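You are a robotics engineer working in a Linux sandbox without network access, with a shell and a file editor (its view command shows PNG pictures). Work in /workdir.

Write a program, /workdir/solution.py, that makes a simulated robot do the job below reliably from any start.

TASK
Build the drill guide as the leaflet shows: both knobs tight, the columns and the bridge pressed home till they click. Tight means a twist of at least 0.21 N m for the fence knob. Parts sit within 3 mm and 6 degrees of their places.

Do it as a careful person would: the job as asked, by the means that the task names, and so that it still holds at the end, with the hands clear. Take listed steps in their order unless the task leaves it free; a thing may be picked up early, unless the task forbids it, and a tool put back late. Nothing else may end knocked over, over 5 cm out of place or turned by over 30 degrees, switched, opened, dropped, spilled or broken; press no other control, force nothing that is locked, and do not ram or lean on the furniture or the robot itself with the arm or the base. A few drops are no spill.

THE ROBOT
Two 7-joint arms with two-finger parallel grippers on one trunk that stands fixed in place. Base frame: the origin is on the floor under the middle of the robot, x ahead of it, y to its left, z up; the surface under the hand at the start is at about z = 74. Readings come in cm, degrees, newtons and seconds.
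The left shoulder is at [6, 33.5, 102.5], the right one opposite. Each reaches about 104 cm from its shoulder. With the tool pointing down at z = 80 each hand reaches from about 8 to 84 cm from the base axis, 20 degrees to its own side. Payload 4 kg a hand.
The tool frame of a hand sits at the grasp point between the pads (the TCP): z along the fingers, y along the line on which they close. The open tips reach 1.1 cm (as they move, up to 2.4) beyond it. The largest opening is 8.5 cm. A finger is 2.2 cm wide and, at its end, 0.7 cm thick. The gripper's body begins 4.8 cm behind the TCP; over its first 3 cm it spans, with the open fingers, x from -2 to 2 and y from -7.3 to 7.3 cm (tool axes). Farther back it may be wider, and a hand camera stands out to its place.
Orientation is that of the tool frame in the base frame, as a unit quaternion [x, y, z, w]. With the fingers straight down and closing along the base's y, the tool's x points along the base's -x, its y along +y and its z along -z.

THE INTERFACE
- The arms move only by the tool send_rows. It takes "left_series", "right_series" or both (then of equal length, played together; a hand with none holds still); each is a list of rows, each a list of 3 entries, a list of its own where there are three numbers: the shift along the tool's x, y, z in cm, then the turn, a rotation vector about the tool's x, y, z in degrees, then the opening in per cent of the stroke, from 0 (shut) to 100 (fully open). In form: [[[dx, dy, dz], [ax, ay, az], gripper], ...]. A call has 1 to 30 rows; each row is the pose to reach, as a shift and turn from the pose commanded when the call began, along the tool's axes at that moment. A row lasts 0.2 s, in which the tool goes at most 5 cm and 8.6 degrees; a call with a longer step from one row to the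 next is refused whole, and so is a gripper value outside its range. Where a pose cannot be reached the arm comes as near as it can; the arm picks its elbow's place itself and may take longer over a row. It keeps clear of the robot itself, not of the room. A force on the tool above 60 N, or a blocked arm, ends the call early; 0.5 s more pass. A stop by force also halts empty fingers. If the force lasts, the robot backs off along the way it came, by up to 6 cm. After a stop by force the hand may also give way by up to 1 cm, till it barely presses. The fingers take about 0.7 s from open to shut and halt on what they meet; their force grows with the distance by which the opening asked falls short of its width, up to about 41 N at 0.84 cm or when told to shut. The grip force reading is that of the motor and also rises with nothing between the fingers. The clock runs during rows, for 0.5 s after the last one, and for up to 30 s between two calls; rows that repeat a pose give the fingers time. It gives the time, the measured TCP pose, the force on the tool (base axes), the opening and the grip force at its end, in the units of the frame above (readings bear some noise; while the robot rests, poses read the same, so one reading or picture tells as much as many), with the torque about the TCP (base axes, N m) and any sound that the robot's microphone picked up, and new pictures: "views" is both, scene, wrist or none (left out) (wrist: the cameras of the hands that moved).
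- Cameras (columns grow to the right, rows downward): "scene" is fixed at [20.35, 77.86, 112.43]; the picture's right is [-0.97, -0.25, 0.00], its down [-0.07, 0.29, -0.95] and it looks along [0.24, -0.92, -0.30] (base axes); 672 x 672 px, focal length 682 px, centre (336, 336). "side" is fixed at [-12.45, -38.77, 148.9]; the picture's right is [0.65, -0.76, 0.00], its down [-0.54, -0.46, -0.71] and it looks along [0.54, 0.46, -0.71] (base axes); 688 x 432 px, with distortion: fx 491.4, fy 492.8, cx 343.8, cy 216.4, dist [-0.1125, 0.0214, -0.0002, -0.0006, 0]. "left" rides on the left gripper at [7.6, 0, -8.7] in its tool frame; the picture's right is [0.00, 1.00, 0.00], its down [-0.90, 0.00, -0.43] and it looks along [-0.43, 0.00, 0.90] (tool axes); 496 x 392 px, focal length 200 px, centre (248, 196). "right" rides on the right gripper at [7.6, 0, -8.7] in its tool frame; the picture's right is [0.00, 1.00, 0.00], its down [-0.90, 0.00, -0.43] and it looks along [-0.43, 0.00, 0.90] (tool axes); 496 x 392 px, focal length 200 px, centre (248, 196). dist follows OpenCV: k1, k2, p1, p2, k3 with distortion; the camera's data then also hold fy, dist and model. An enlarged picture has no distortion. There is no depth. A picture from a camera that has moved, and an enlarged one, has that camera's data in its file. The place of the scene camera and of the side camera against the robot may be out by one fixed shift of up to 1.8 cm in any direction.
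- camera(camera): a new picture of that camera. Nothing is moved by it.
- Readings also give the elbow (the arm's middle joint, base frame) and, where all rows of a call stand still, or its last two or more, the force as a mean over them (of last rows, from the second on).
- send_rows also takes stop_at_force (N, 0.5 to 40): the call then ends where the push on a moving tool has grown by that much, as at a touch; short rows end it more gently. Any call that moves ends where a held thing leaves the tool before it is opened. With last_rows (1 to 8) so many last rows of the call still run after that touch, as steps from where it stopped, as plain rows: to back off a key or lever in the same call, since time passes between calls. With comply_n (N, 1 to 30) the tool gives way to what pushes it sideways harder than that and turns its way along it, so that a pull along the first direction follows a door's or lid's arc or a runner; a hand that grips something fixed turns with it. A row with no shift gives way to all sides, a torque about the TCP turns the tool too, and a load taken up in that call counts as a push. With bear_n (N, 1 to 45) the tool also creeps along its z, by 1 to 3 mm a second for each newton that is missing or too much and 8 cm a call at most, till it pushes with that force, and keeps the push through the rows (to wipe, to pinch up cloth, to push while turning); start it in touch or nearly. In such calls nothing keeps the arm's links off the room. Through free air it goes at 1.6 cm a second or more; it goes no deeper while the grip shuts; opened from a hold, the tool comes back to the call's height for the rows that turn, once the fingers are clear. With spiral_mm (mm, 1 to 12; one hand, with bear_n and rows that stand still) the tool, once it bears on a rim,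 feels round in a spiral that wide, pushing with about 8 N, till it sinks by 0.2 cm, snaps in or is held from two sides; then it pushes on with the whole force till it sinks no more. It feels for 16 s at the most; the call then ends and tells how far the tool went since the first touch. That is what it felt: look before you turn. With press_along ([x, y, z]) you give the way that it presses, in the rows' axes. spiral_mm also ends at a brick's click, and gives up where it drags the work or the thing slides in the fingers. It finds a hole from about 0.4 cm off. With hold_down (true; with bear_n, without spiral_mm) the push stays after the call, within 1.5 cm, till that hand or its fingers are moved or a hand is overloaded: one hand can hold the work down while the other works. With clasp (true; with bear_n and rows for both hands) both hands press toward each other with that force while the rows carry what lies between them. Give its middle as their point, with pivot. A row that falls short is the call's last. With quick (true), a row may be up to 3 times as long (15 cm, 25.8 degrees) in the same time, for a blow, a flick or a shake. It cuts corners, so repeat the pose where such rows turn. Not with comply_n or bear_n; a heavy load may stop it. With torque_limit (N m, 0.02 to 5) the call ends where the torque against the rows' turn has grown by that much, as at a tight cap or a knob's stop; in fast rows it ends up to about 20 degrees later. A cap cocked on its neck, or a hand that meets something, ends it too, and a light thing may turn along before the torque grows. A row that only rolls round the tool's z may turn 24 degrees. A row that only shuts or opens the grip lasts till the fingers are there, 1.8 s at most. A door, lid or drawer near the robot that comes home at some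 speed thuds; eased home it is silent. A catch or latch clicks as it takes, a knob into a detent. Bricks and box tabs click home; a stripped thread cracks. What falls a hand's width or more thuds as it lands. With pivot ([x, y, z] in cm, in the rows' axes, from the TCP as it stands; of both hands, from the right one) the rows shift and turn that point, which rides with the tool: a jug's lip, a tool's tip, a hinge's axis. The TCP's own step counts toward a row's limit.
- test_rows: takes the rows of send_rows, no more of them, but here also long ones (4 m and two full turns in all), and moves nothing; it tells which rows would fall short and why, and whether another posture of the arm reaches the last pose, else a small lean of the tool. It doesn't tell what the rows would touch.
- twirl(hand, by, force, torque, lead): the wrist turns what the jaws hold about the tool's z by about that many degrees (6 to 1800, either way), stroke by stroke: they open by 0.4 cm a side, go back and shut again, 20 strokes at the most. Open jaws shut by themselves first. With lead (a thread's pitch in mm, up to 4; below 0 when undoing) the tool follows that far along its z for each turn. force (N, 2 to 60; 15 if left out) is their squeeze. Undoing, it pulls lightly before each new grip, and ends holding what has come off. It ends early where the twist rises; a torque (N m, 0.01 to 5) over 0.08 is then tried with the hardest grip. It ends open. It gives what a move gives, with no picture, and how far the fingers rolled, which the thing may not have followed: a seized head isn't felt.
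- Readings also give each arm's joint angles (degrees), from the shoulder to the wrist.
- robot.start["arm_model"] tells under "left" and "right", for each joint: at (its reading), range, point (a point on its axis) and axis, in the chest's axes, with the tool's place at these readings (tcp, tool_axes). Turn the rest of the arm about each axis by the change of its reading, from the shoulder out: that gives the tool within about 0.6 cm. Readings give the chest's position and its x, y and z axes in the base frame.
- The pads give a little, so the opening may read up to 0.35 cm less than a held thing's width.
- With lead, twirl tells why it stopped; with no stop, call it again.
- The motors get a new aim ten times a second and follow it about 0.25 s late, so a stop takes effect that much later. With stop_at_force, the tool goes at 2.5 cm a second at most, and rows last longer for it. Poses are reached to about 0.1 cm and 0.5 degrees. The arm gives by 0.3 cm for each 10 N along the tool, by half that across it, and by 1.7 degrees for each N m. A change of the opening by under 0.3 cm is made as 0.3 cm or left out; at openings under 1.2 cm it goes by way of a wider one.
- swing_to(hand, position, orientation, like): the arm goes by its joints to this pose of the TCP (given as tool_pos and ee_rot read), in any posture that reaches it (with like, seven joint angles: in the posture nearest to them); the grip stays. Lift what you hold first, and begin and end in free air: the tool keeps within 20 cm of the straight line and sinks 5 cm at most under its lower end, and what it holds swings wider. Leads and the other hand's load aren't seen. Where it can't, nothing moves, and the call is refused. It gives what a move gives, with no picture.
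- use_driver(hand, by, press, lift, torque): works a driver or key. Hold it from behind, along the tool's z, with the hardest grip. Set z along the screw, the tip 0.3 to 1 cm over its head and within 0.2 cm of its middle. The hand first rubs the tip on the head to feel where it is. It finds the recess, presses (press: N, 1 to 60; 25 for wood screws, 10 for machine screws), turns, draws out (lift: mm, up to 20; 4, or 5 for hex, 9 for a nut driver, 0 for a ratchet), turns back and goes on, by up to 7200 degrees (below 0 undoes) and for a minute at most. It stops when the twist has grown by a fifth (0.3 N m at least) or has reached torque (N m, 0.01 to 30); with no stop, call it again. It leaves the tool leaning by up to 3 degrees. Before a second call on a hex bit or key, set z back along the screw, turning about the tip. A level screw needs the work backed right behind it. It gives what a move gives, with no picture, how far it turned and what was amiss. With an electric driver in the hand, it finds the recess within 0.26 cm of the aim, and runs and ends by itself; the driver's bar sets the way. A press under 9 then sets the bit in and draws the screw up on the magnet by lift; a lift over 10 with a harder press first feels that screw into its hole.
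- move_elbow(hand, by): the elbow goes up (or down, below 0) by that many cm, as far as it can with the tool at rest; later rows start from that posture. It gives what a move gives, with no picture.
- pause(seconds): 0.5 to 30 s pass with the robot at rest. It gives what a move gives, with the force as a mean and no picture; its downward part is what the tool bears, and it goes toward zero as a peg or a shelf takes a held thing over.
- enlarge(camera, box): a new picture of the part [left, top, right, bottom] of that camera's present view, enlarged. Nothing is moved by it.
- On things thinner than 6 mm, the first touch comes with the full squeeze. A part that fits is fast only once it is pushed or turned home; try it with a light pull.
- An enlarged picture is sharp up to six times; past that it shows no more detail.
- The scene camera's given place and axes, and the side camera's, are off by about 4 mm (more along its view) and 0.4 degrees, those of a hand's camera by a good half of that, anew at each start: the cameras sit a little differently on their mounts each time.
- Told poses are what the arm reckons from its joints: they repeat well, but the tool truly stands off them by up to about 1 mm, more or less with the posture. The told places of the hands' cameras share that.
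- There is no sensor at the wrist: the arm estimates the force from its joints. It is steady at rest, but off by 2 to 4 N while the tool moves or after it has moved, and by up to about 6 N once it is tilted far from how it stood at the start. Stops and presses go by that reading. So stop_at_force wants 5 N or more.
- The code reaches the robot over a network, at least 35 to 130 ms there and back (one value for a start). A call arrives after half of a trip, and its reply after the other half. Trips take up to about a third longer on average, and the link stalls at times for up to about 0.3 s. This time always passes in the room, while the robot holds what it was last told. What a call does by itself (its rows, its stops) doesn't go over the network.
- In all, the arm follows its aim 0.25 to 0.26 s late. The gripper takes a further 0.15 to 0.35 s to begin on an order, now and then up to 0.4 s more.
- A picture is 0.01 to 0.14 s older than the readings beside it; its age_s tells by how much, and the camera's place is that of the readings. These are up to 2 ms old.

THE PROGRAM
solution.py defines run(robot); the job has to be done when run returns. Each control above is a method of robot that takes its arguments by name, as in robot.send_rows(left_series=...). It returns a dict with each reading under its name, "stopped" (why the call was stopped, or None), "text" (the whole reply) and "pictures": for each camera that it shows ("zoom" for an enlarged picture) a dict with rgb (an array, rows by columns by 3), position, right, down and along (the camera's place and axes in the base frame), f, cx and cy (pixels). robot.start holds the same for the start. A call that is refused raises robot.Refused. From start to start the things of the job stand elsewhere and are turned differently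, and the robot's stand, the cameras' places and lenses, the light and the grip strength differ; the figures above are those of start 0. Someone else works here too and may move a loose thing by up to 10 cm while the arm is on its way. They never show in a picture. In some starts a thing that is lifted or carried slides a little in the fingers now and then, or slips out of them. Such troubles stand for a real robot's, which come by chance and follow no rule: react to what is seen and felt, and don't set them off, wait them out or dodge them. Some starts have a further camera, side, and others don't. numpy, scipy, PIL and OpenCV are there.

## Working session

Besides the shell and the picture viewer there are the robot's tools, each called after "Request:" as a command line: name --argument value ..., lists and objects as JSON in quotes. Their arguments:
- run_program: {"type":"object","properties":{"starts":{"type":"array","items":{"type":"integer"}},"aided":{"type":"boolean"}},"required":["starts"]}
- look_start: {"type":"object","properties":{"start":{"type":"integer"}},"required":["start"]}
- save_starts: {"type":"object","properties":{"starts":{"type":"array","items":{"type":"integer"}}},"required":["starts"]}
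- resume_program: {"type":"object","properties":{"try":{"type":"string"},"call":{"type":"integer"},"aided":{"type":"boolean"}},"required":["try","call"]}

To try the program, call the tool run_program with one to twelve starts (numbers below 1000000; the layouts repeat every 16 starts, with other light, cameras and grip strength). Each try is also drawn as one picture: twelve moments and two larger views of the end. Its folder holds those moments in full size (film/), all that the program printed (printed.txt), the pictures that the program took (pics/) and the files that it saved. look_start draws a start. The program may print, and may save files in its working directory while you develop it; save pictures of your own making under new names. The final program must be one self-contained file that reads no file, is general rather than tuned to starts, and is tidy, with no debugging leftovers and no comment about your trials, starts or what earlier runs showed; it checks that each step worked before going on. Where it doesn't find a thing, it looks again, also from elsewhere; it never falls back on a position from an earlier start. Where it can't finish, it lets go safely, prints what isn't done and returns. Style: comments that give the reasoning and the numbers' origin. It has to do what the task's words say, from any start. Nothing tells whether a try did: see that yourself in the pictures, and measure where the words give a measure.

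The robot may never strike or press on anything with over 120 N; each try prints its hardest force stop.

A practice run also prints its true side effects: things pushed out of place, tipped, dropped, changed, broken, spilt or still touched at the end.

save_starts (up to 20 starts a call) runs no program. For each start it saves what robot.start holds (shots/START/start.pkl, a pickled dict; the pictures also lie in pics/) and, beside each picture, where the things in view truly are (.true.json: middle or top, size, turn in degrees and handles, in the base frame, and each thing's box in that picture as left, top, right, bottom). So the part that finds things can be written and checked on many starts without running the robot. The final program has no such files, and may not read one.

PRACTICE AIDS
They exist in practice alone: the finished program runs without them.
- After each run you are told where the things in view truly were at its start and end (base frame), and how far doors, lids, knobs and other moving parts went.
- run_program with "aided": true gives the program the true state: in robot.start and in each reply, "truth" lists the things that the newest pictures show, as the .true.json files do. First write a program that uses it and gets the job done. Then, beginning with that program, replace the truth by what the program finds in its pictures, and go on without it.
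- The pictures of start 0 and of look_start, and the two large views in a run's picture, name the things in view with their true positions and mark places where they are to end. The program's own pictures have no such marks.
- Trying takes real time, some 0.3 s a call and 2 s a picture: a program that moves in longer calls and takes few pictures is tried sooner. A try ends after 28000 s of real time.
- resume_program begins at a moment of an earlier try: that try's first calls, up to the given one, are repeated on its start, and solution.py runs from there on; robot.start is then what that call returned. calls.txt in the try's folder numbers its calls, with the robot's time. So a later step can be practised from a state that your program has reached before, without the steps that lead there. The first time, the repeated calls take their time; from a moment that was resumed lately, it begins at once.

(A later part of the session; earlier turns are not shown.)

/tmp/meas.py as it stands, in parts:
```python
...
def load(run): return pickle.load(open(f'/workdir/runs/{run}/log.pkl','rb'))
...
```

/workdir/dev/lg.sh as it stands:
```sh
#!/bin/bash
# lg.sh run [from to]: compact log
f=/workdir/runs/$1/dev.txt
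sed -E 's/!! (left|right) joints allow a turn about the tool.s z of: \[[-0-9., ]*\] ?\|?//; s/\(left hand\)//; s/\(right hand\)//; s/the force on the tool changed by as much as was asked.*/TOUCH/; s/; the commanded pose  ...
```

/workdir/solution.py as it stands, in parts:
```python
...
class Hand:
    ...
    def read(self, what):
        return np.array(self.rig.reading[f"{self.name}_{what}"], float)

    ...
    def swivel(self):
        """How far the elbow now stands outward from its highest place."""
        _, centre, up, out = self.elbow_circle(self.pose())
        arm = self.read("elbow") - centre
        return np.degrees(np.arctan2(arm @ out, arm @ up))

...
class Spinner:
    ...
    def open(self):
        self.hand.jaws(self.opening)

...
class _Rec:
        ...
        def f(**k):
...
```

View /tmp/v.png

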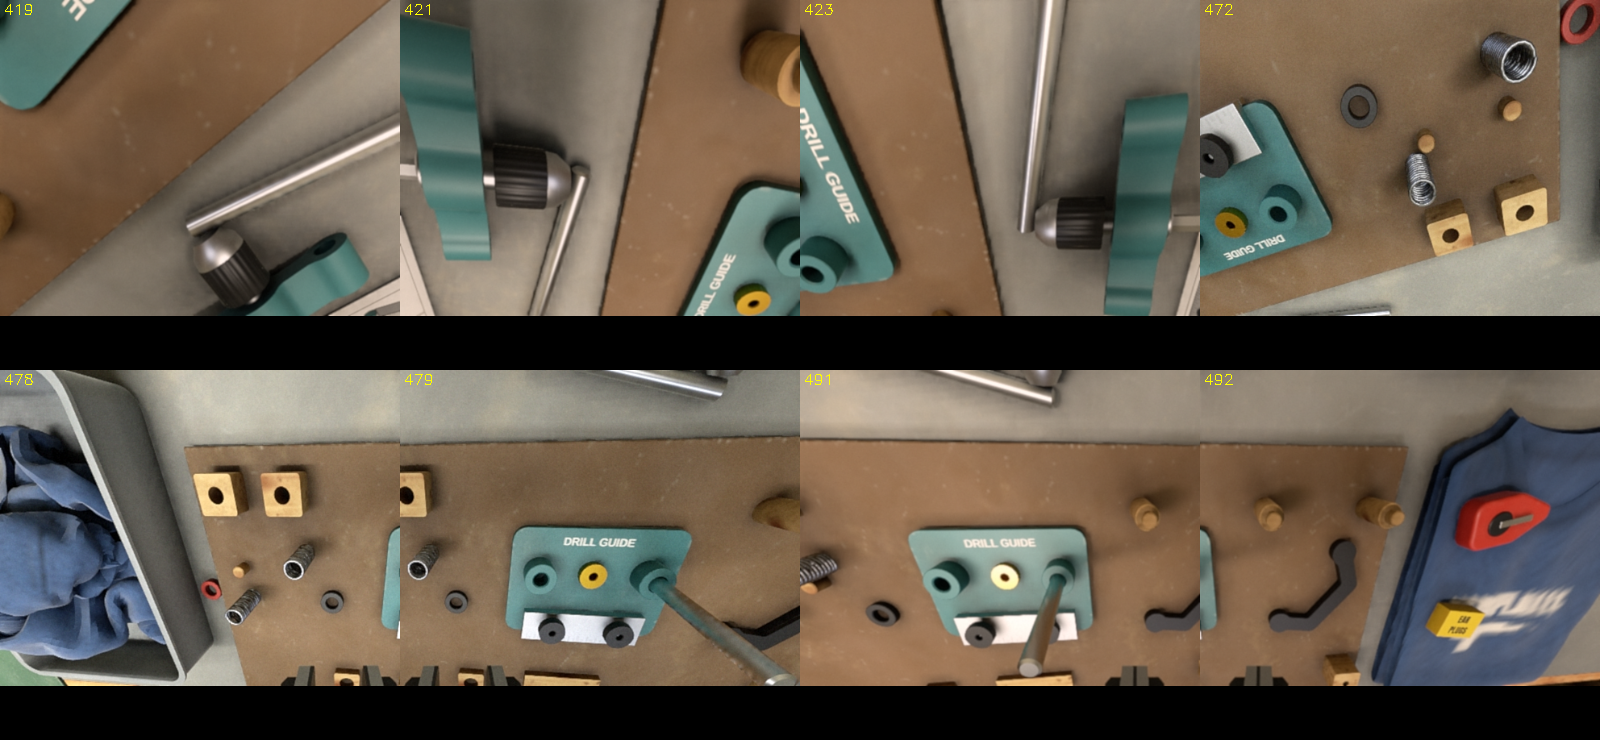

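```bash
cd /workdir/dev; cat t39.py; grep -n "def drop_cases" -A28 dv.py; cat t43.py; ls -la cache | grep D_
```

```text
"""Dumps the state at each inspect / find_parts of logged runs to cache/D_run.pkl"""
import pickle, sys, numpy as np
class Stop(BaseException): pass
for run in sys.argv[1:]:
    start, log = pickle.load(open('/workdir/runs/%s/log.pkl' % run, 'rb'))
    G = {'__name__': 'offline'}
    exec(compile(open('/workdir/runs/%s/solution.py' % run).read(), 'sol', 'exec'), G)
    G['_say'] = lambda *a: None
    out = []
    def vw(v):
        f = v.told
        return dict(pic=dict(position=f[:3,3], right=f[:3,0], down=f[:3,1], along=f[:3,2], f=v.f, cx=v.middle[0]+.5, cy=v.middle[1]+.5, rgb=v.rgb), mount=v.lens.mount, gains=v.lens.gains, tool=v.screens[0][1], width=2*(v.screens[0][0].solids[1].centre[1]-v.screens[0][0].solids[1].core[1]))
    def state(b):
        names = {id(G[n]): n for n in ('FIXTURES', 'TUB')}
        return dict(base=b.base.copy(), board=b.board, fixed=[(names[id(s)], T) for s, T in b.fixed], loose=[(p.kind.name, p.T, p.score) for p in b.loose], built=[(k.name, T) for k, T in b.built])
    def truth():
        T = {}
        return [t for t in log[r.n - 1][2].get('truth', []) if 'centre' in t]
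    ins, fp = G['Job'].inspect, G['Bench'].find_parts
    def inspect(j, s, seat):
        sT = s.T.copy(); p = ins(j, s, seat)
        out.append(dict(what='inspect', n=r.n, kind=s.kind.name, suspect=sT, score=s.score, seat=seat, views=[vw(v) for v in j.views], got=(p.T.copy(), p.score), truth=truth(), **state(j.bench))); return p
    def find_parts(b, kinds, views, rejected=()):
        if r.n > 45: out.append(dict(what='find', n=r.n, kind=[k.name for k in kinds], views=[vw(v) for v in views], truth=truth(), **state(b)))
        return fp(b, kinds, views, rejected)
    G['Job'].inspect, G['Bench'].find_parts = inspect, find_parts
    class R:
        class Refused(Exception): pass
        n = 0
        def __getattr__(s, name):
            def f(**k):
                if s.n >= len(log) or sum(o['what']=='inspect' for o in out) > 16: raise Stop()
                nm, kk, rr = log[s.n]; s.n += 1
                assert nm == name, (s.n, nm, name)
                return rr
            return f
    r = R(); r.start = start
    try: G['run'](r)
    except Stop: pass
    b = G['_S']['job'].bench
    pickle.dump(dict(start=start, floor=b.floor, clutter=b.clutter, cases=out), open('cache/D_%s.pkl' % run, 'wb')); print(run, len(out), flush=True)
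83:def drop_cases(run):
84-    d=pickle.load(open('/workdir/dev/cache/D_%s.pkl'%run,'rb'))
85-    for c in d['cases']:
86-        b=Bench(74.); b.base,b.board,b.floor,b.clutter=c['base'],c['board'],d['floor'],d['clutter']
87-        b.fixed=[(globals()[n],T) for n,T in c['fixed']]; b.loose=[Part(KINDS[n],T,s) for n,T,s in c['loose']]; b.built=[(KINDS[n],T) for n,T in c['built']]
88-        V=[]
89-        for v in c['views']:
90-            l=Lens(); l.mount,l.gains=v['mount'],v['gains']; V.append(View(v['pic'],l,[(gripper(round(abs(v['width']),1)),v['tool'])]))
91-        c['start']=d['start']
92-        yield c,b,V
from dv import *
want={}
for a in sys.argv[1:]:
    run,i=a.split(':'); want[run]=[int(x) for x in i.split(',')]
for run in want:
  for j,(c,b,V) in enumerate(drop_cases('027_start'+run)):
    if j not in want[run]: continue
    t0=time.process_time()
    if c['what']=='inspect':
        kind=KINDS[c['kind']]; m=apply(c['suspect'],kind.middle)
        P=Search(b,kind,V,Grid(m-kind.radius-3,m+kind.radius+3,0.2)).places(likely=[c['suspect']])
    else:
        kind=KINDS[c['kind'][0]]
        P=Search(b,kind,V,Grid(b.board[:2,3]-[24,38],b.board[:2,3]+[33,42],0.3)).places(b.missing(kind))
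    print(run,j,c['what'],kind.name,len(V),'%.0fs'%(time.process_time()-t0),flush=True)
    for p in P[:3]: print('     %.2f'%p.score,p.middle-b.base[:3,3],truth_err(kind,p.T,c['truth'])[1])
-rw-r--r-- 1 agent agent 106336312 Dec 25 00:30 D_027_start54.pkl
-rw-r--r-- 1 agent agent  12248364 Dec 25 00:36 D_027_start58.pkl
-rw-r--r-- 1 agent agent  41502010 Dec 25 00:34 D_027_start59.pkl
-rw-r--r-- 1 agent agent  19274633 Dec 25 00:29 D_027_start60.pkl
-rw-r--r-- 1 agent agent  26302171 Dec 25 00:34 D_027_start62.pkl
-rw-r--r-- 1 agent agent  22788794 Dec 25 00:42 D_027_start63.pkl
```

```bash
cd /workdir/dev; for r in 89 92; do echo == $r; ./lg.sh 029_start$r | cut -c1-175 | grep "TROUBLE\|inspect\|plan_for\|left the tool\|>> do\|>> drag\|out of reach, .*row [0-9]* (" | grep -B2 -A7 "TROUBLE" | grep -v "^--"; done
```

```text
== 89
 274 524.5 plan_for right True cost 0.6 gap 0.80 drop 0.0 lean 8 7 held [ 0.03 -0. 1.65] goal [-4.18 3.49 3.01] 0 
 281 534.2 . r 13 [-11.02 -10.36 9.84] F [-0.1, 0.5, 0.3] Mz 0.21 w 0.0 35.8 [41, 32, 23, 106, -21, 51, -27] stopped in row 7 : the held thing left the tool; the commanded pos
 281 536.0 TROUBLE travel the knob has left the fingers
 289 550.7 inspect knob [ -9.52 -15.02 1.53] tilt 133 yaw -141 score 0.22 ERR [0.49 1.32 0.7 ] tilt 133/180 from [-11.21 -10.3 1.27] 1.00 
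 295 564.2 inspect knob [-10.11 -16.52 0.8 ] tilt 180 yaw -177 score 0.62 ERR [-0.02 -0.02 0.04] tilt 180/180 from [ -9.52 -15.02 1.53] 0.22 
 295 564.2 plan_for right False cost 5.5 gap 0.80 drop 0.0 lean 23 68 held [-0.08 0. 2.1 ] goal [-14.91 -16.56 1.37] 90 (79s)
 315 640.3 inspect knob [-13.87 -17.36 1.43] tilt 90 yaw 60 score 0.61 ERR [ 0.02 -0.04 0.04] tilt 90/90 from [-13.81 -17.19 1.37] 1.00 
 315 640.3 plan_for right True cost 4.3 gap 0.80 drop 0.0 lean 24 68 held [-0.2 -0. 2.05] goal [-4.22 3.5 3. ] 0 
 322 650.7 . r 16 [-9.4 -8.22 10.5 ] F [-0.5, 1.2, 2.1] Mz 0.25 w 0.0 32.1 [53, 31, 15, 107, 12, 43, -80] stopped in row 8 : the held thing left the tool; the commanded pose i
 322 653.8 TROUBLE travel the knob has left the fingers
 330 668.5 inspect knob [-11.08 -9.01 1.37] tilt 53 yaw 50 score 0.53 ERR [ 0. -0.06 0.03] tilt 53/52 from [-9.16 -8.59 1.28] 1.00 
 337 683.0 inspect knob [-11.08 -9. 1.37] tilt 53 yaw 53 score 0.57 ERR [-0. -0.05 0.03] tilt 53/52 from [-11.08 -9.01 1.37] 0.53 
 337 683.0 plan_for right True cost 1.6 gap 0.80 drop 0.0 lean 23 30 held [-0.11 0. 1.63] goal [-4.23 3.48 3. ] 0 
 477 913.2 >> do column
 481 921.6 inspect column [ 9.21 18.57 8.29] tilt 0 yaw 6 score 0.48 ERR [ 0.1 0.07 -0.01] tilt 0/0 from [ 9.08 18.51 8.31] 0.63 
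 481 921.6 plan_for left True cost 0.0 gap 0.80 drop 0.0 lean 0 0 held [0. 0. 6.5] goal [ 1.55 -5.53 1.2 ] 0 
 500 954.9 >> do column
== 92
 83 199.1 plan_for right True cost 6.0 gap 0.80 drop 0.5 lean 30 60 held [-0.38 -0. 2.52] goal [ 1.5 -0.01 0.1 ] 0 
 107 239.1 >> do knob
 108 242.4 TROUBLE travel the right hand stopped on its way (out of reach)
 110 244.9 TROUBLE travel the right hand stopped on its way (out of reach)
 111 244.9 . r 3 [-7. 2.05 21.61] F [1.1, 0.0, 0.3] Mz 0.01 w 3.53 0.0 [8, 76, -116, 79, -98, -117, 175] !! right hand out of reach, approached as far as the arm can: row 1 (r
 112 246.9 TROUBLE travel the right hand stopped on its way (out of reach)
 122 275.0 inspect knob [-18.22 9.17 1.24] tilt 0 yaw -103 score 0.53 ERR [-0.03 -0.02 0.03] tilt 0/0 from [-18.21 9.19 1.28] 0.69 
 122 275.0 plan_for right True cost 0.0 gap 0.80 drop 0.0 lean 0 0 held [0. 0. 1.66] goal [-4.27 -3.5 2.99] 0 
 275 514.2 >> do knob
 279 521.2 inspect knob [-17.42 -17.13 1.26] tilt 0 yaw 16 score 0.55 ERR [-0.02 -0.02 0.04] tilt 0/0 from [-17.48 -17.1 1.28] 0.64 
 279 521.2 plan_for right True cost 0.3 gap 0.80 drop 0.0 lean 7 7 held [ 0.03 -0. 1.65] goal [-4.16 3.56 2.99] 0 
 433 758.4 >> do column
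 437 766.8 inspect column [ 9.13 18.5 8.28] tilt 0 yaw -20 score 0.55 ERR [0.02 0. 0. ] tilt 0/0 from [ 8.98 18.52 8.31] 0.77 
 461 808.6 plan_for left True cost 0.0 gap 0.80 drop 0.0 lean 0 0 held [0. 0. 7.6] goal [1.56 5.59 1.19] 0 
 468 817.7 . l 23 [ 4.71 13.66 22.85] F [-1.1, 1.7, 0.8] Mz -0.14 w 0.0 23.8 [25, 36, 4, 66, -2, 76, 38] stopped in row 14 : the held thing left the tool; the commanded pose i
 468 820.9 TROUBLE travel the column has left the fingers
 476 836.2 inspect column [ 5.67 15.78 8.26] tilt 0 yaw 3 score 0.53 ERR [-0.04 0.09 -0.01] tilt 0/0 from [ 4.72 13.71 8.24] 1.00 
 482 846.9 inspect column [ 5.65 15.74 8.29] tilt 0 yaw 4 score 0.49 ERR [-0.06 0.04 0.01] tilt 0/0 from [ 5.67 15.78 8.26] 0.53 
 482 846.9 plan_for left True cost 0.0 gap 0.80 drop 0.0 lean 0 0 held [0. 0. 7.6] goal [1.59 5.58 1.19] 0 
 489 857.7 . l 24 [ 5.18 14.45 22.85] F [-1.0, -0.1, 1.3] Mz 0.01 w 0.0 25.1 [31, 37, 18, 66, -11, 77, -28] stopped in row 5 : the held thing left the tool; the commanded pose
 489 859.2 TROUBLE travel the column has left the fingers
 497 873.7 inspect column [ 5.89 15.49 8.28] tilt 0 yaw 1 score 0.54 ERR [-0.02 -0. -0. ] tilt 0/0 from [ 5.22 14.44 8.24] 1.00 
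 497 873.7 plan_for left True cost 0.0 gap 0.80 drop 0.0 lean 0 0 held [0. 0. 7.6] goal [1.59 5.57 1.18] 0 
 516 906.0 >> do spring seat
 520 913.5 inspect spring seat [-3.36 20.6 0.48] tilt 0 yaw 15 score 0.75 ERR [-0.07 0. 0. ] tilt 0/0 from [-3.52 20.61 0.58] 0.67 
 520 913.5 plan_for left True cost 1.4 gap 0.80 drop 7.2 lean 0 0 held [0. 0. 1.97] goal [ 1.5 -5.47 3.78] 0 
 536 940.8 >> do spring seat
 540 950.0 inspect spring seat [ 5.43 25.6 0.56] tilt 1 yaw 12 score 0.63 ERR [-0.08 0.01 0.08] tilt 1/0 from [ 5.3 25.63 0.5 ] 0.58 
 540 950.0 plan_for left True cost 3.3 gap 0.35 drop 7.2 lean 1 0 held [0. 0. 1.97] goal [1.61 5.58 3.78] 0 
 547 959.5 . l 13 [ 1.68 6.93 21.63] F [-2.5, -0.5, 2.0] Mz 0.04 w 0.0 25.9 [35, 38, 8, 66, -5, 76, 2] heard: thud | stopped in row 11 : the held thing left the tool; the comm
 547 962.3 TROUBLE travel the spring seat has left the fingers
 555 979.9 inspect spring seat [ 2.38 10.13 0.49] tilt 0 yaw 3 score 0.73 ERR [-0.02 0.03 0.01] tilt 0/0 from [1.81 6.85 0.44] 1.00 
 562 996.1 inspect spring seat [ 2.38 10.1 0.49] tilt 0 yaw 5 score 0.67 ERR [-0.02 0.01 0.01] tilt 0/0 from [ 2.38 10.13 0.49] 0.73 
 562 996.1 plan_for left True cost 5.4 gap 0.30 drop 7.0 lean 8 7 held [-0.45 -0. 2.13] goal [1.62 5.56 3.78] 0 (20s)
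 578 1044.5 >> do spring
 582 1052.4 inspect spring [ 1.64 21.24 2.92] tilt 0 yaw -5 score 0.53 ERR [-0.07 0.04 -0.06] tilt 0/0 from [ 1.47 21.21 2.98] 0.50 
 582 1052.4 plan_for left True cost 1.5 gap 0.80 drop 3.2 lean 0 0 held [0. 0. 2.48] goal [ 1.5 -5.45 4.78] 0 
 598 1083.2 >> do spring
 646 1181.0 inspect stop ring [-11.8 23.41 0.58] tilt 0 yaw -8 score 0.70 ERR [-0. 0.02 0.01] tilt 0/0 from [-11.93 23.38 0.62] 0.75 
 646 1181.0 plan_for left True cost 1.4 gap 0.80 drop 0.0 lean 7 7 held [0. 0. 1.98] goal [ 1.55 -5.42 13.77] 0 
 648 1184.8 TROUBLE take the stop ring is no longer where it was seen
 657 1207.4 inspect stop ring [-11.8 23.41 0.58] tilt 0 yaw -8 score 0.12 ERR [5.5 4.92 0.01] tilt 0/0 from [-11.8 23.41 0.58] 0.70 
 667 1226.9 inspect stop ring [-17.34 18.49 0.57] tilt 0 yaw -6 score 0.73 ERR [-0.04 -0.01 -0. ] tilt 0/0 from [-17.36 18.44 0.58] 0.69 
 667 1226.9 plan_for left True cost 1.4 gap 0.80 drop 0.0 lean 7 7 held [0. 0. 1.98] goal [ 1.48 -5.44 13.78] 0 
 683 1252.7 >> do depth stop
 688 1267.3 inspect depth stop [ 2.78 -13.7 5.21] tilt 0 yaw 12 score 0.49 ERR [ 0.07 0. -0.05] tilt 0/0 from [ 2.59 -13.65 5.35] 0.62 
 688 1267.3 plan_for right True cost 0.1 gap 0.80 drop 0.3 lean 0 0 held [0. 0. 1.46] goal [-1.21 2.61 9.28] 0 
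 704 1293.7 >> do bridge
```

```bash
cd /workdir/dev; ./lg.sh 029_start92 84 118 | cut -c1-260 | grep " \. [lr] "; echo; ./lg.sh 029_start83 | grep -B14 -A14 "TROUBLE" | cut -c1-260 | grep " \. [lr] \|plan_for\|TROU"
```

```text
 84 199.1 . r 8 [-11.78 -14.13 5.83] F [1.5, 0.3, 0.1] Mz 0.17 w 4.2 0.0 [-3, 39, -7, 111, -31, 46, -55] 
 86 202.7 . r 2 [-11.77 -14.12 5.86] F [1.3, 0.3, 0.2] Mz 0.17 w 4.2 0.1 [-3, 39, -7, 111, -31, 46, -55] 
 87 203.9 . r 8 {'saf': 6.0} [-12.46 -12.74 3.33] F [1.3, -1.5, 0.2] Mz 0.18 w 4.2 0.0 [-1, 42, -9, 113, -33, 41, -54] 
 88 206.2 . r 1 [-12.41 -12.76 3.36] F [0.4, 0.8, 3.3] Mz 0.18 w 2.64 30.5 [-2, 42, -9, 113, -34, 41, -54] 
 89 208.2 . r 2 [-11.96 -13.66 5.03] F [-0.5, -0.6, -0.3] Mz 0.07 w 2.64 31.0 [-2, 40, -8, 112, -32, 45, -55] 
 90 209.2 . r 29 [-0.73 0.01 5.31] F [1.1, -0.2, 0.1] Mz 0.5 w 2.64 30.4 [101, 79, 68, 125, 18, -21, -102] 
 91 215.7 . r 0 {'hand': 'right', 'by': 25} [-0.72 0.02 5.34] F [1.1, -0.1, -0.5] Mz 0.35 w 2.64 30.3 [70, 54, 17, 124, -56, -46, -6] !! right hand out of reach, approached as far as the arm can: row 1
 92 220.2 . r 2 [-0.73 0.01 5.31] F [1.1, -0.2, -0.4] Mz 0.36 w 2.64 30.8 [70, 54, 17, 124, -56, -46, -6] 
 95 221.2 . r 2 [-0.86 0.01 4.46] F [1.9, 0.7, 1.0] Mz 0.28 w 2.64 30.5 [70, 56, 17, 123, -56, -47, -8] 
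 96 222.8 . r 7 {'saf': 6.0} [-0.73 0.02 3.92] F [2.5, -1.0, 2.2] Mz 0.5 w 2.59 30.6 [70, 57, 17, 123, -55, -48, -9] stopped in row 7 : TOUCH
 97 225.0 . r 4 {'saf': 6.0} [-0.8 0.07 3.93] F [1.9, 0.0, 2.6] Mz 0.38 w 2.59 30.6 [70, 57, 16, 123, -55, -48, -9] stopped in row 4 : TOUCH
 98 226.6 . r 2 [-0.8 0.05 5.2 ] F [2.0, -0.3, 0.7] Mz 0.35 w 2.59 30.9 [71, 55, 17, 124, -56, -47, -7] 
 101 227.6 . r 2 [-0.71 -0.01 4.34] F [2.1, 0.0, 1.3] Mz 0.29 w 2.59 31.3 [71, 58, 17, 123, -56, -50, -9] 
 102 229.1 . r 7 {'saf': 6.0} [-0.67 0.04 3.42] F [4.7, -0.2, 2.8] Mz 0.64 w 2.59 31.1 [71, 59, 17, 123, -56, -50, -10] 
 103 231.2 . r 1 {'saf': 6} [-0.67 0.04 3.42] F [4.6, -0.4, 2.7] Mz 0.64 w 2.59 31.0 [71, 59, 17, 123, -56, -50, -10] 
 104 232.0 . r 1 [-0.8 -0.04 3.34] F [1.4, -0.5, 1.0] Mz 0.47 w 3.53 0.1 [71, 60, 17, 123, -56, -51, -10] 
 105 233.1 . r 2 [-3.42 -0.07 4.72] F [2.5, -0.7, 1.2] Mz 0.5 w 3.53 0.0 [74, 57, 16, 126, -59, -51, -10] 
 106 234.1 . r 14 [-0.66 -0.77 10.59] F [1.5, -0.5, 1.0] Mz -0.11 w 3.53 0.0 [15, 61, -41, 54, -151, -91, 151] 
 108 239.1 . r 27 [-6.81 2.05 10.56] F [2.6, 0.7, 0.3] Mz 0.14 w 3.53 0.1 [8, 91, -117, 80, -91, -117, 175] !! right hand out of reach, approached as far as the arm can: row 9 (row 9: joint 6, 7 at its end (1 is at the shoulder); short by 0.4 cm and 4.0 degree
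 109 242.4 . r 3 [-6.94 2.1 20.59] F [1.8, -1.0, 0.4] Mz -0.03 w 3.53 0.0 [6, 72, -107, 79, -104, -109, 175] 
 110 243.9 . r 19 [-6.92 2.08 20.54] F [1.2, -0.2, -0.3] Mz 0.04 w 3.53 0.1 [8, 78, -116, 80, -97, -117, 174] !! right hand out of reach, approached as far as the arm can: row 1 (row 1: joint 6, 7 at its end (1 is at the shoulder); short by 0.4 cm and 6.0 degr
 111 244.9 . r 3 [-7. 2.05 21.61] F [1.1, 0.0, 0.3] Mz 0.01 w 3.53 0.0 [8, 76, -116, 79, -98, -117, 175] !! right hand out of reach, approached as far as the arm can: row 1 (row 1: joint 6, 7 at its end (1 is at the shoulder); short by 2.3 cm and 0.0 degrees) 
 112 245.9 . r 12 [-7.31 2.16 21.57] F [1.7, -0.4, 0.0] Mz -0.05 w 3.53 0.0 [8, 76, -116, 79, -98, -117, 175] !! right hand out of reach, approached as far as the arm can: row 1 (row 1: joint 6, 7 at its end (1 is at the shoulder); short by 1.2 cm and 7.0 degr
 113 246.9 . r 3 [-7.39 2.16 22.61] F [2.5, 0.1, 0.6] Mz 0.06 w 3.53 0.1 [8, 75, -116, 78, -99, -118, 175] !! right hand out of reach, approached as far as the arm can: row 1 (row 1: joint 6, 7 at its end (1 is at the shoulder); short by 2.3 cm and 0.0 degrees
 114 248.0 . r 0 {'hand': 'right', 'position': [45.0, -50.0, 108.0], 'like': [0, 20, 0, 90, 0, 70, 45], 'orientation': [0.8191520442889917, 0.5735764363510462, 0.0, 0.0]} [ -7.53 -47. 32.81] F [1.4, -0.2, -0.1] Mz 0.12 w 3.53 0.2 [-43, 17, -27, 81, 8, 82, 86] 
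 115 258.9 . r 17 [ 2.98 -1.07 17.31] F [1.9, -0.3, 0.2] Mz 0.08 w 3.53 0.0 [11, 46, -42, 70, 34, 73, 105] 
 117 263.0 . r 22 [ 0.76 -0.01 17.66] F [3.0, 0.0, 1.2] Mz -0.09 w 3.53 0.1 [24, 53, -8, 47, -2, 95, -30] 

 545 861.2 . r 2 [ 26.08 -13.78 15.51] F [-1.0, 0.3, 0.3] Mz 0.05 w 0.0 29.0 [4, 64, -3, 26, -14, 90, -86] 
 547 881.3 . r 27 [ 26.33 -14.44 15.48] F [-2.2, -0.7, 0.6] Mz 0.15 w 0.0 28.5 [15, 60, -16, 37, 32, 82, 91] 
 549 887.4 . r 9 [ 26.53 -14.14 15.57] F [-1.8, 1.4, -0.5] Mz -0.08 w 0.0 28.6 [0, 51, -33, 61, 37, 58, 144] 
 550 889.9 plan_for right False cost 6.1 gap 0.80 drop 0.0 lean 8 68 held [3.77 0.31 0.2 ] goal [-7.92 20.08 0.01] 0 (19s)
 551 889.9 . r 23 [ 23.23 -14.86 7.7 ] F [-1.4, 0.0, 0.4] Mz 0.15 w 5.19 0.1 [11, 69, -5, 27, 3, 90, 2] 
 553 925.1 . r 2 [ 22.93 -14.89 5.49] F [-1.0, -1.0, 0.1] Mz -0.03 w 5.19 0.1 [11, 69, -5, 31, 3, 86, 2] 
 554 926.2 . r 8 {'saf': 6.0} [ 22.56 -14.9 2.5 ] F [-1.4, 0.1, 1.0] Mz 0.07 w 5.19 0.1 [11, 70, -5, 34, 3, 82, 2] 
 555 928.4 . r 1 [ 22.56 -14.85 2.54] F [-1.2, -0.9, 0.4] Mz -0.01 w 3.57 35.9 [11, 70, -5, 34, 3, 82, 2] 
 556 930.2 . r 2 [ 22.8 -14.85 4.54] F [-2.0, -0.1, -5.7] Mz 0.06 w 3.57 35.6 [11, 70, -5, 32, 3, 85, 2] 
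 557 931.2 . r 26 [ 7.61 2.63 22.15] F [-1.3, -2.1, -5.4] Mz -0.2 w 3.57 35.6 [15, 69, -37, 16, 2, 117, 48] !! right hand out of reach, approached as far as the arm can: row 13 (row 13: joint 6 at its end (1 is at the shoulder); short by 1.0 cm and 2.0 degrees
 557 934.9 TROUBLE travel the right hand stopped on its way (out of reach)
 558 934.9 . r 5 [ 7.56 2.6 32.21] F [-1.7, -0.2, -4.7] Mz -0.05 w 3.57 35.5 [24, 43, -28, 40, 19, 99, 42] 
 559 936.6 . r 14 [ 22.65 -14.66 4.59] F [-1.7, -0.2, -3.5] Mz 0.0 w 3.57 35.9 [9, 69, -12, 33, 10, 84, 0] 
 561 940.0 . r 2 [ 22.62 -14.55 4.56] F [-2.5, 0.0, -4.5] Mz 0.12 w 3.57 35.6 [9, 69, -12, 34, 9, 83, 0] 
 562 941.2 . r 8 {'saf': 6.0} [ 22.67 -14.55 2.54] F [-1.1, 0.0, -0.5] Mz -0.02 w 3.57 35.4 [9, 70, -12, 35, 9, 81, 0] 
 563 943.3 . r 1 [ 22.66 -14.54 2.47] F [-0.7, -1.1, 1.1] Mz 0.01 w 4.41 0.0 [9, 70, -12, 35, 9, 81, 0] 
 564 944.8 . r 3 [ 23.13 -14.59 5.92] F [-2.0, -0.5, -1.2] Mz -0.06 w 4.41 0.0 [9, 69, -12, 31, 9, 86, 0] 
 565 946.0 . r 12 [ 2.88 1.97 23.29] F [-0.9, -1.5, -0.4] Mz 0.01 w 4.41 0.0 [30, 52, -18, 39, 13, 107, -1] 
 567 949.2 . r 21 [-2.15 -0.23 21.43] F [-1.0, 1.6, 1.2] Mz -0.08 w 4.41 0.0 [10, 29, -50, 98, 44, 58, 102] 
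```

```bash
cd /workdir/dev; export OMP_NUM_THREADS=1; cat > /tmp/t.py <<'E'
import pickle, numpy as np, glob
G={'__name__':'offline'}; exec(open('/workdir/solution.py').read(),G)
for run in ['029_start92','029_start83','029_start89','028_start74','028_start67']:
    s,L=pickle.load(open('/workdir/runs/%s/log.pkl'%run,'rb'))
    class R: start=s
    rig=G['Rig'](R); H={n:G['Hand'](rig,n) for n in ('left','right')}
    out=[]; sw=[]
    for i,(n,k,r) in enumerate(L):
        if isinstance(r,str): continue
        if n=='move_elbow': a=H[k['hand']].swivel(); t=rig.reading['clock']
        rig.reading.update(r)
        if n=='move_elbow': out.append('%d:%.0f>%.0f(%.0fs)'%(i+1,a,H[k['hand']].swivel(),r['clock']-t))
        if n=='send_rows': sw.append(H['left' if 'left_series' in k else 'right'].swivel())
    print(run,' '.join(out), np.percentile(sw,[1,10,50,90,99]).round())
E
python /tmp/t.py; ./lg.sh 029_start77 | grep -B75 -A22 "TROUBLE" | cut -c1-180 | grep -v "play_of\|measure_guide" | awk 'NR<32 || NR>62'
```

```text
029_start92 67:-64>-12(3s) 91:-67>-13(4s) 273:-42>-15(2s) 431:-35>-11(2s) 625:-31>-7(2s) [-57. -53. -11.  39.  76.]
029_start83 255:-39>-1(2s) 402:-32>-16(2s) [-52. -44.  -4.  28.  51.]
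029_start89 87:85>27(5s) 108:-31>-9(2s) 137:60>11(3s) 268:-36>-11(2s) 311:69>18(3s) 575:-42>-21(2s) [-53. -47.  -5.  43.  57.]
028_start74 118:70>5(3s) 202:-73>-13(3s) 208:-50>-19(2s) 214:-64>-39(2s) 224:-61>-15(3s) 233:-58>-42(1s) 244:-61>-15(3s) 279:69>16(3s) 877:75>19(3s) [-98. -10.   8.  31.  44.]
028_start67 354:65>14(3s) 395:-44>-5(2s) 635:-33>-13(2s) [-23.  -5.  12.  40.  53.]
 597 1024.2 . r 2 {'saf': 10} [-0.83 2.24 16.17] F [1.3, 0.7, 1.6] Mz -0.05 w 1.77 31.0 [29, 40, -9, 72, 6, 68, 137] stopped in row 2 : TOUCH
 598 1025.6 . r 3 [-0.74 2.2 21.11] F [0.0, 2.9, -1.4] Mz -0.17 w 1.77 30.7 [29, 38, -10, 67, 6, 75, 138] 
 600 1026.8 fit measure_hold 2 shift [0.01 0.03 0. ] turn [0.2 0.18 0. ] support 0.62 ERR [-0.08 0.07 0.51] tilt 1/1
 600 1026.8 fit measure_hold 2 shift [-0.02 0.03 0.06] turn [0.19 0.3 0. ] support 0.63 ERR [-0.05 0.07 0.46] tilt 1/1
 601 1026.8 . r 2 [-0.67 2.13 20.25] F [1.5, 0.4, -1.2] Mz 0.02 w 1.77 30.9 [28, 38, -10, 68, 6, 73, 139] 
 602 1028.5 . r 7 {'saf': 6.0} [-0.72 2.16 20.04] F [0.1, 1.5, 0.3] Mz 0.08 w 1.77 31.0 [28, 39, -11, 68, 6, 73, 139] stopped in row 5 : TOUCH
 603 1030.1 . r 6 {'saf': 6.0} [-0.68 2.2 19.29] F [-0.7, -0.4, 1.9] Mz 0.03 w 1.77 31.0 [29, 39, -10, 69, 6, 72, 138] 
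 604 1031.9 . r 10 {'saf': 6} [-0.78 2.19 16.29] F [-2.6, 0.0, -0.8] Mz -0.02 w 1.77 30.7 [28, 41, -11, 72, 7, 68, 137] stopped in row 10 : TOUCH
 605 1034.5 . r 2 {'saf': 6} [-0.67 2.23 16.18] F [0.4, 0.4, -0.2] Mz -0.01 w 1.77 30.8 [28, 40, -11, 72, 7, 67, 137] stopped in row 2 : TOUCH
 606 1035.6 . r 2 {'saf': 6} [-0.63 2.25 16.17] F [-2.6, 1.5, -0.1] Mz 0.01 w 1.77 30.8 [28, 41, -11, 72, 7, 67, 137] stopped in row 2 : TOUCH
 607 1036.8 . r 2 {'saf': 8} [-0.64 2.24 16.18] F [-1.9, 2.8, 0.5] Mz -0.02 w 1.77 30.1 [28, 40, -11, 72, 7, 67, 137] stopped in row 2 : TOUCH
 608 1038.1 . r 2 {'saf': 8} [-0.63 2.25 16.17] F [-1.2, 2.6, 1.4] Mz 0.0 w 1.77 31.0 [28, 41, -11, 72, 7, 67, 137] stopped in row 2 : TOUCH
 609 1039.3 . r 2 {'saf': 10} [-0.63 2.25 16.16] F [-1.3, 1.8, 7.9] Mz -0.02 w 1.77 30.6 [28, 41, -11, 72, 7, 67, 137] 
 610 1040.3 . r 3 [-0.56 2.01 20.41] F [0.6, -0.8, -2.1] Mz -0.12 w 1.77 30.3 [28, 39, -12, 67, 7, 74, 138] 
 612 1041.5 fit measure_hold 2 shift [0.02 0.05 0. ] turn [-0.09 0.83 0. ] support 0.60 ERR [-0.04 0.15 0.51] tilt 1/2
 612 1041.5 fit measure_hold 2 shift [-0.01 0.05 0.05] turn [-0.1 1.06 0. ] support 0.60 ERR [-0.02 0.15 0.47] tilt 1/2
 613 1041.5 . r 2 [-0.35 2.18 20.25] F [1.7, 1.5, 0.9] Mz -0.02 w 1.77 31.0 [28, 38, -12, 68, 7, 73, 137] 
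 614 1043.2 . r 7 {'saf': 6.0} [-0.35 2.18 20.22] F [1.6, 2.3, 1.8] Mz -0.02 w 1.77 30.9 [28, 38, -12, 68, 7, 73, 136] stopped in row 4 : TOUCH
 615 1044.7 . r 7 {'saf': 6.0} [-0.37 2.19 20.22] F [1.8, 1.1, 1.1] Mz -0.01 w 1.77 30.7 [28, 38, -12, 68, 7, 73, 136] stopped in row 5 : TOUCH
 616 1046.2 . r 2 [-0.43 2.16 21.07] F [2.0, 0.4, -0.3] Mz -0.17 w 1.77 30.2 [28, 38, -12, 67, 7, 74, 137] 
 618 1047.2 fit measure_hold 2 shift [-0.01 -0.02 0. ] turn [ 0.18 0.15 -0. ] support 0.63 ERR [-0.05 0.09 0.47] tilt 0/1
 618 1047.2 fit measure_hold 2 shift [-0.01 -0.02 0.01] turn [ 0.17 0.2 -0. ] support 0.63 ERR [-0.05 0.09 0.47] tilt 0/1
 619 1047.2 . r 2 [-0.76 2.19 20.29] F [1.1, 0.7, -1.1] Mz -0.04 w 1.77 30.4 [28, 38, -12, 69, 8, 72, 136] 
 620 1048.9 . r 7 {'saf': 6.0} [-0.72 2.26 19.31] F [1.9, 2.3, 1.4] Mz 0.07 w 1.77 31.6 [28, 38, -12, 70, 8, 71, 136] 
 621 1050.9 . r 10 {'saf': 6} [-0.74 2.28 16.12] F [0.5, 0.6, 0.3] Mz 0.03 w 1.77 30.7 [28, 40, -12, 73, 9, 66, 135] stopped in row 10 : TOUCH
 622 1053.8 . r 2 {'saf': 6} [-0.72 2.28 16.12] F [-0.5, -0.1, 0.9] Mz 0.03 w 1.77 30.8 [28, 40, -12, 73, 9, 66, 135] stopped in row 2 : TOUCH
 623 1055.0 . r 2 {'saf': 8} [-0.72 2.26 16.12] F [-2.1, 3.0, 6.8] Mz -0.05 w 1.77 30.8 [28, 40, -12, 73, 8, 66, 135] 
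 624 1056.0 . r 3 [-0.68 2.16 20.55] F [2.1, 0.7, -3.3] Mz -0.02 w 1.77 31.1 [27, 38, -13, 69, 8, 73, 136] 
 626 1057.2 fit measure_hold 2 shift [0.01 0.02 0. ] turn [-0.21 0.04 0. ] support 0.63 ERR [-0.11 0.11 0.45] tilt 0/1
 626 1057.2 fit measure_hold 2 shift [-0.01 0.02 0.2 ] turn [-0.19 3.45 0.03] support 0.56 ERR [-0.12 0.11 0.25] tilt 4/1
 627 1057.2 . r 2 [-0.57 2.09 20.34] F [1.0, 0.2, -0.4] Mz -0.01 w 1.77 30.7 [27, 38, -13, 69, 8, 72, 136] 
 657 1095.5 >> recover
 657 1095.5 >> lay_down
 658 1095.5 . r 21 [ -9.46 -19.04 11.05] F [1.4, 1.2, 0.2] Mz -0.05 w 1.77 30.7 [28, 25, 16, 113, -8, 43, 30] 
 659 1100.3 fit measure_hold 1 shift [ 0.02 -0.04 0. ] turn [-0.02 0.21 0. ] support 0.60 ERR [ 0.2 -0.04 0.44] tilt 0/1
 659 1100.3 fit measure_hold 1 shift [-0.01 -0.03 0.06] turn [ 0.09 0.25 -0. ] support 0.56 ERR [ 0.18 -0.06 0.38] tilt 0/1
 660 1100.3 . r 2 [ -9.37 -19.11 11.08] F [0.8, 1.4, 0.1] Mz -0.09 w 1.77 31.2 [28, 25, 15, 112, -8, 43, 30] 
 661 1101.5 . r 17 {'saf': 6.0} [ -9.38 -19.12 6.49] F [0.2, -0.4, 1.0] Mz 0.06 w 1.77 31.1 [28, 31, 15, 115, -11, 35, 33] stopped in row 17 : TOUCH
 662 1105.5 . r 3 {'saf': 6.0} [ -9.4 -19.11 6.49] F [0.9, -0.8, 0.7] Mz 0.03 w 1.77 31.1 [28, 31, 15, 115, -11, 35, 33] stopped in row 3 : TOUCH
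 663 1106.7 . r 1 [ -9.4 -19.1 6.49] F [1.8, 1.7, -1.2] Mz 0.0 w 2.64 0.0 [28, 30, 15, 115, -11, 35, 33] 
 664 1107.9 . r 2 [ -9.42 -18.99 9.54] F [1.8, 0.2, 0.3] Mz -0.13 w 2.64 0.0 [29, 27, 16, 114, -9, 40, 31] 
 664 1108.9 >> find_guide
 665 1108.9 . r 16 [-2.02 2.19 23.07] F [2.8, 1.7, -0.2] Mz -0.16 w 2.64 0.1 [45, 34, -1, 74, 20, 72, 87] 
 666 1113.1 . r 2 [-1.95 1.9 23.28] F [1.3, 0.0, -0.1] Mz -0.09 w 2.64 0.1 [44, 33, -2, 74, 20, 72, 87] 
 668 1114.1 . r 22 [ 3.77 -1.34 23.19] F [1.0, -0.1, -0.6] Mz -0.09 w 2.64 0.1 [29, 52, 20, 40, -26, 104, -37] 
 670 1119.2 . r 9 [-11.52 -18.48 15.29] F [1.5, 0.6, -0.5] Mz 0.03 w 2.64 0.0 [27, 29, 24, 100, -20, 70, -13] 
 672 1122.5 . r 22 [ -7.36 -20.8 15.23] F [3.1, 1.0, -0.7] Mz -0.09 w 2.64 0.1 [22, 18, -3, 117, 27, 40, 94] 
 673 1127.6 inspect depth stop [ -9.44 -19.22 5.22] tilt 0 yaw 6 score 0.37 ERR [-0.12 -0.05 -0.05] tilt 0/0 from [ -9.27 -19.16 5.75] 1.00 
 674 1127.6 . r 5 [ -7.12 -20.1 14.71] F [0.7, -0.1, -0.2] Mz 0.0 w 2.64 0.1 [17, 17, -6, 121, 27, 31, 114] 
 676 1130.9 . r 22 [-11.84 -19.32 14.74] F [3.9, 1.9, 0.0] Mz 0.07 w 2.64 0.2 [27, 30, 21, 99, -14, 70, 0] 
 678 1136.1 . r 12 [ -9.82 -16.94 14.73] F [1.9, 0.5, -1.0] Mz -0.03 w 2.64 0.0 [31, 25, 35, 112, -38, 58, -53] 
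 679 1139.2 inspect depth stop [ -9.44 -19.26 5.22] tilt 0 yaw 6 score 0.33 ERR [-0.11 -0.09 -0.05] tilt 0/0 from [ -9.44 -19.22 5.22] 0.37 
```

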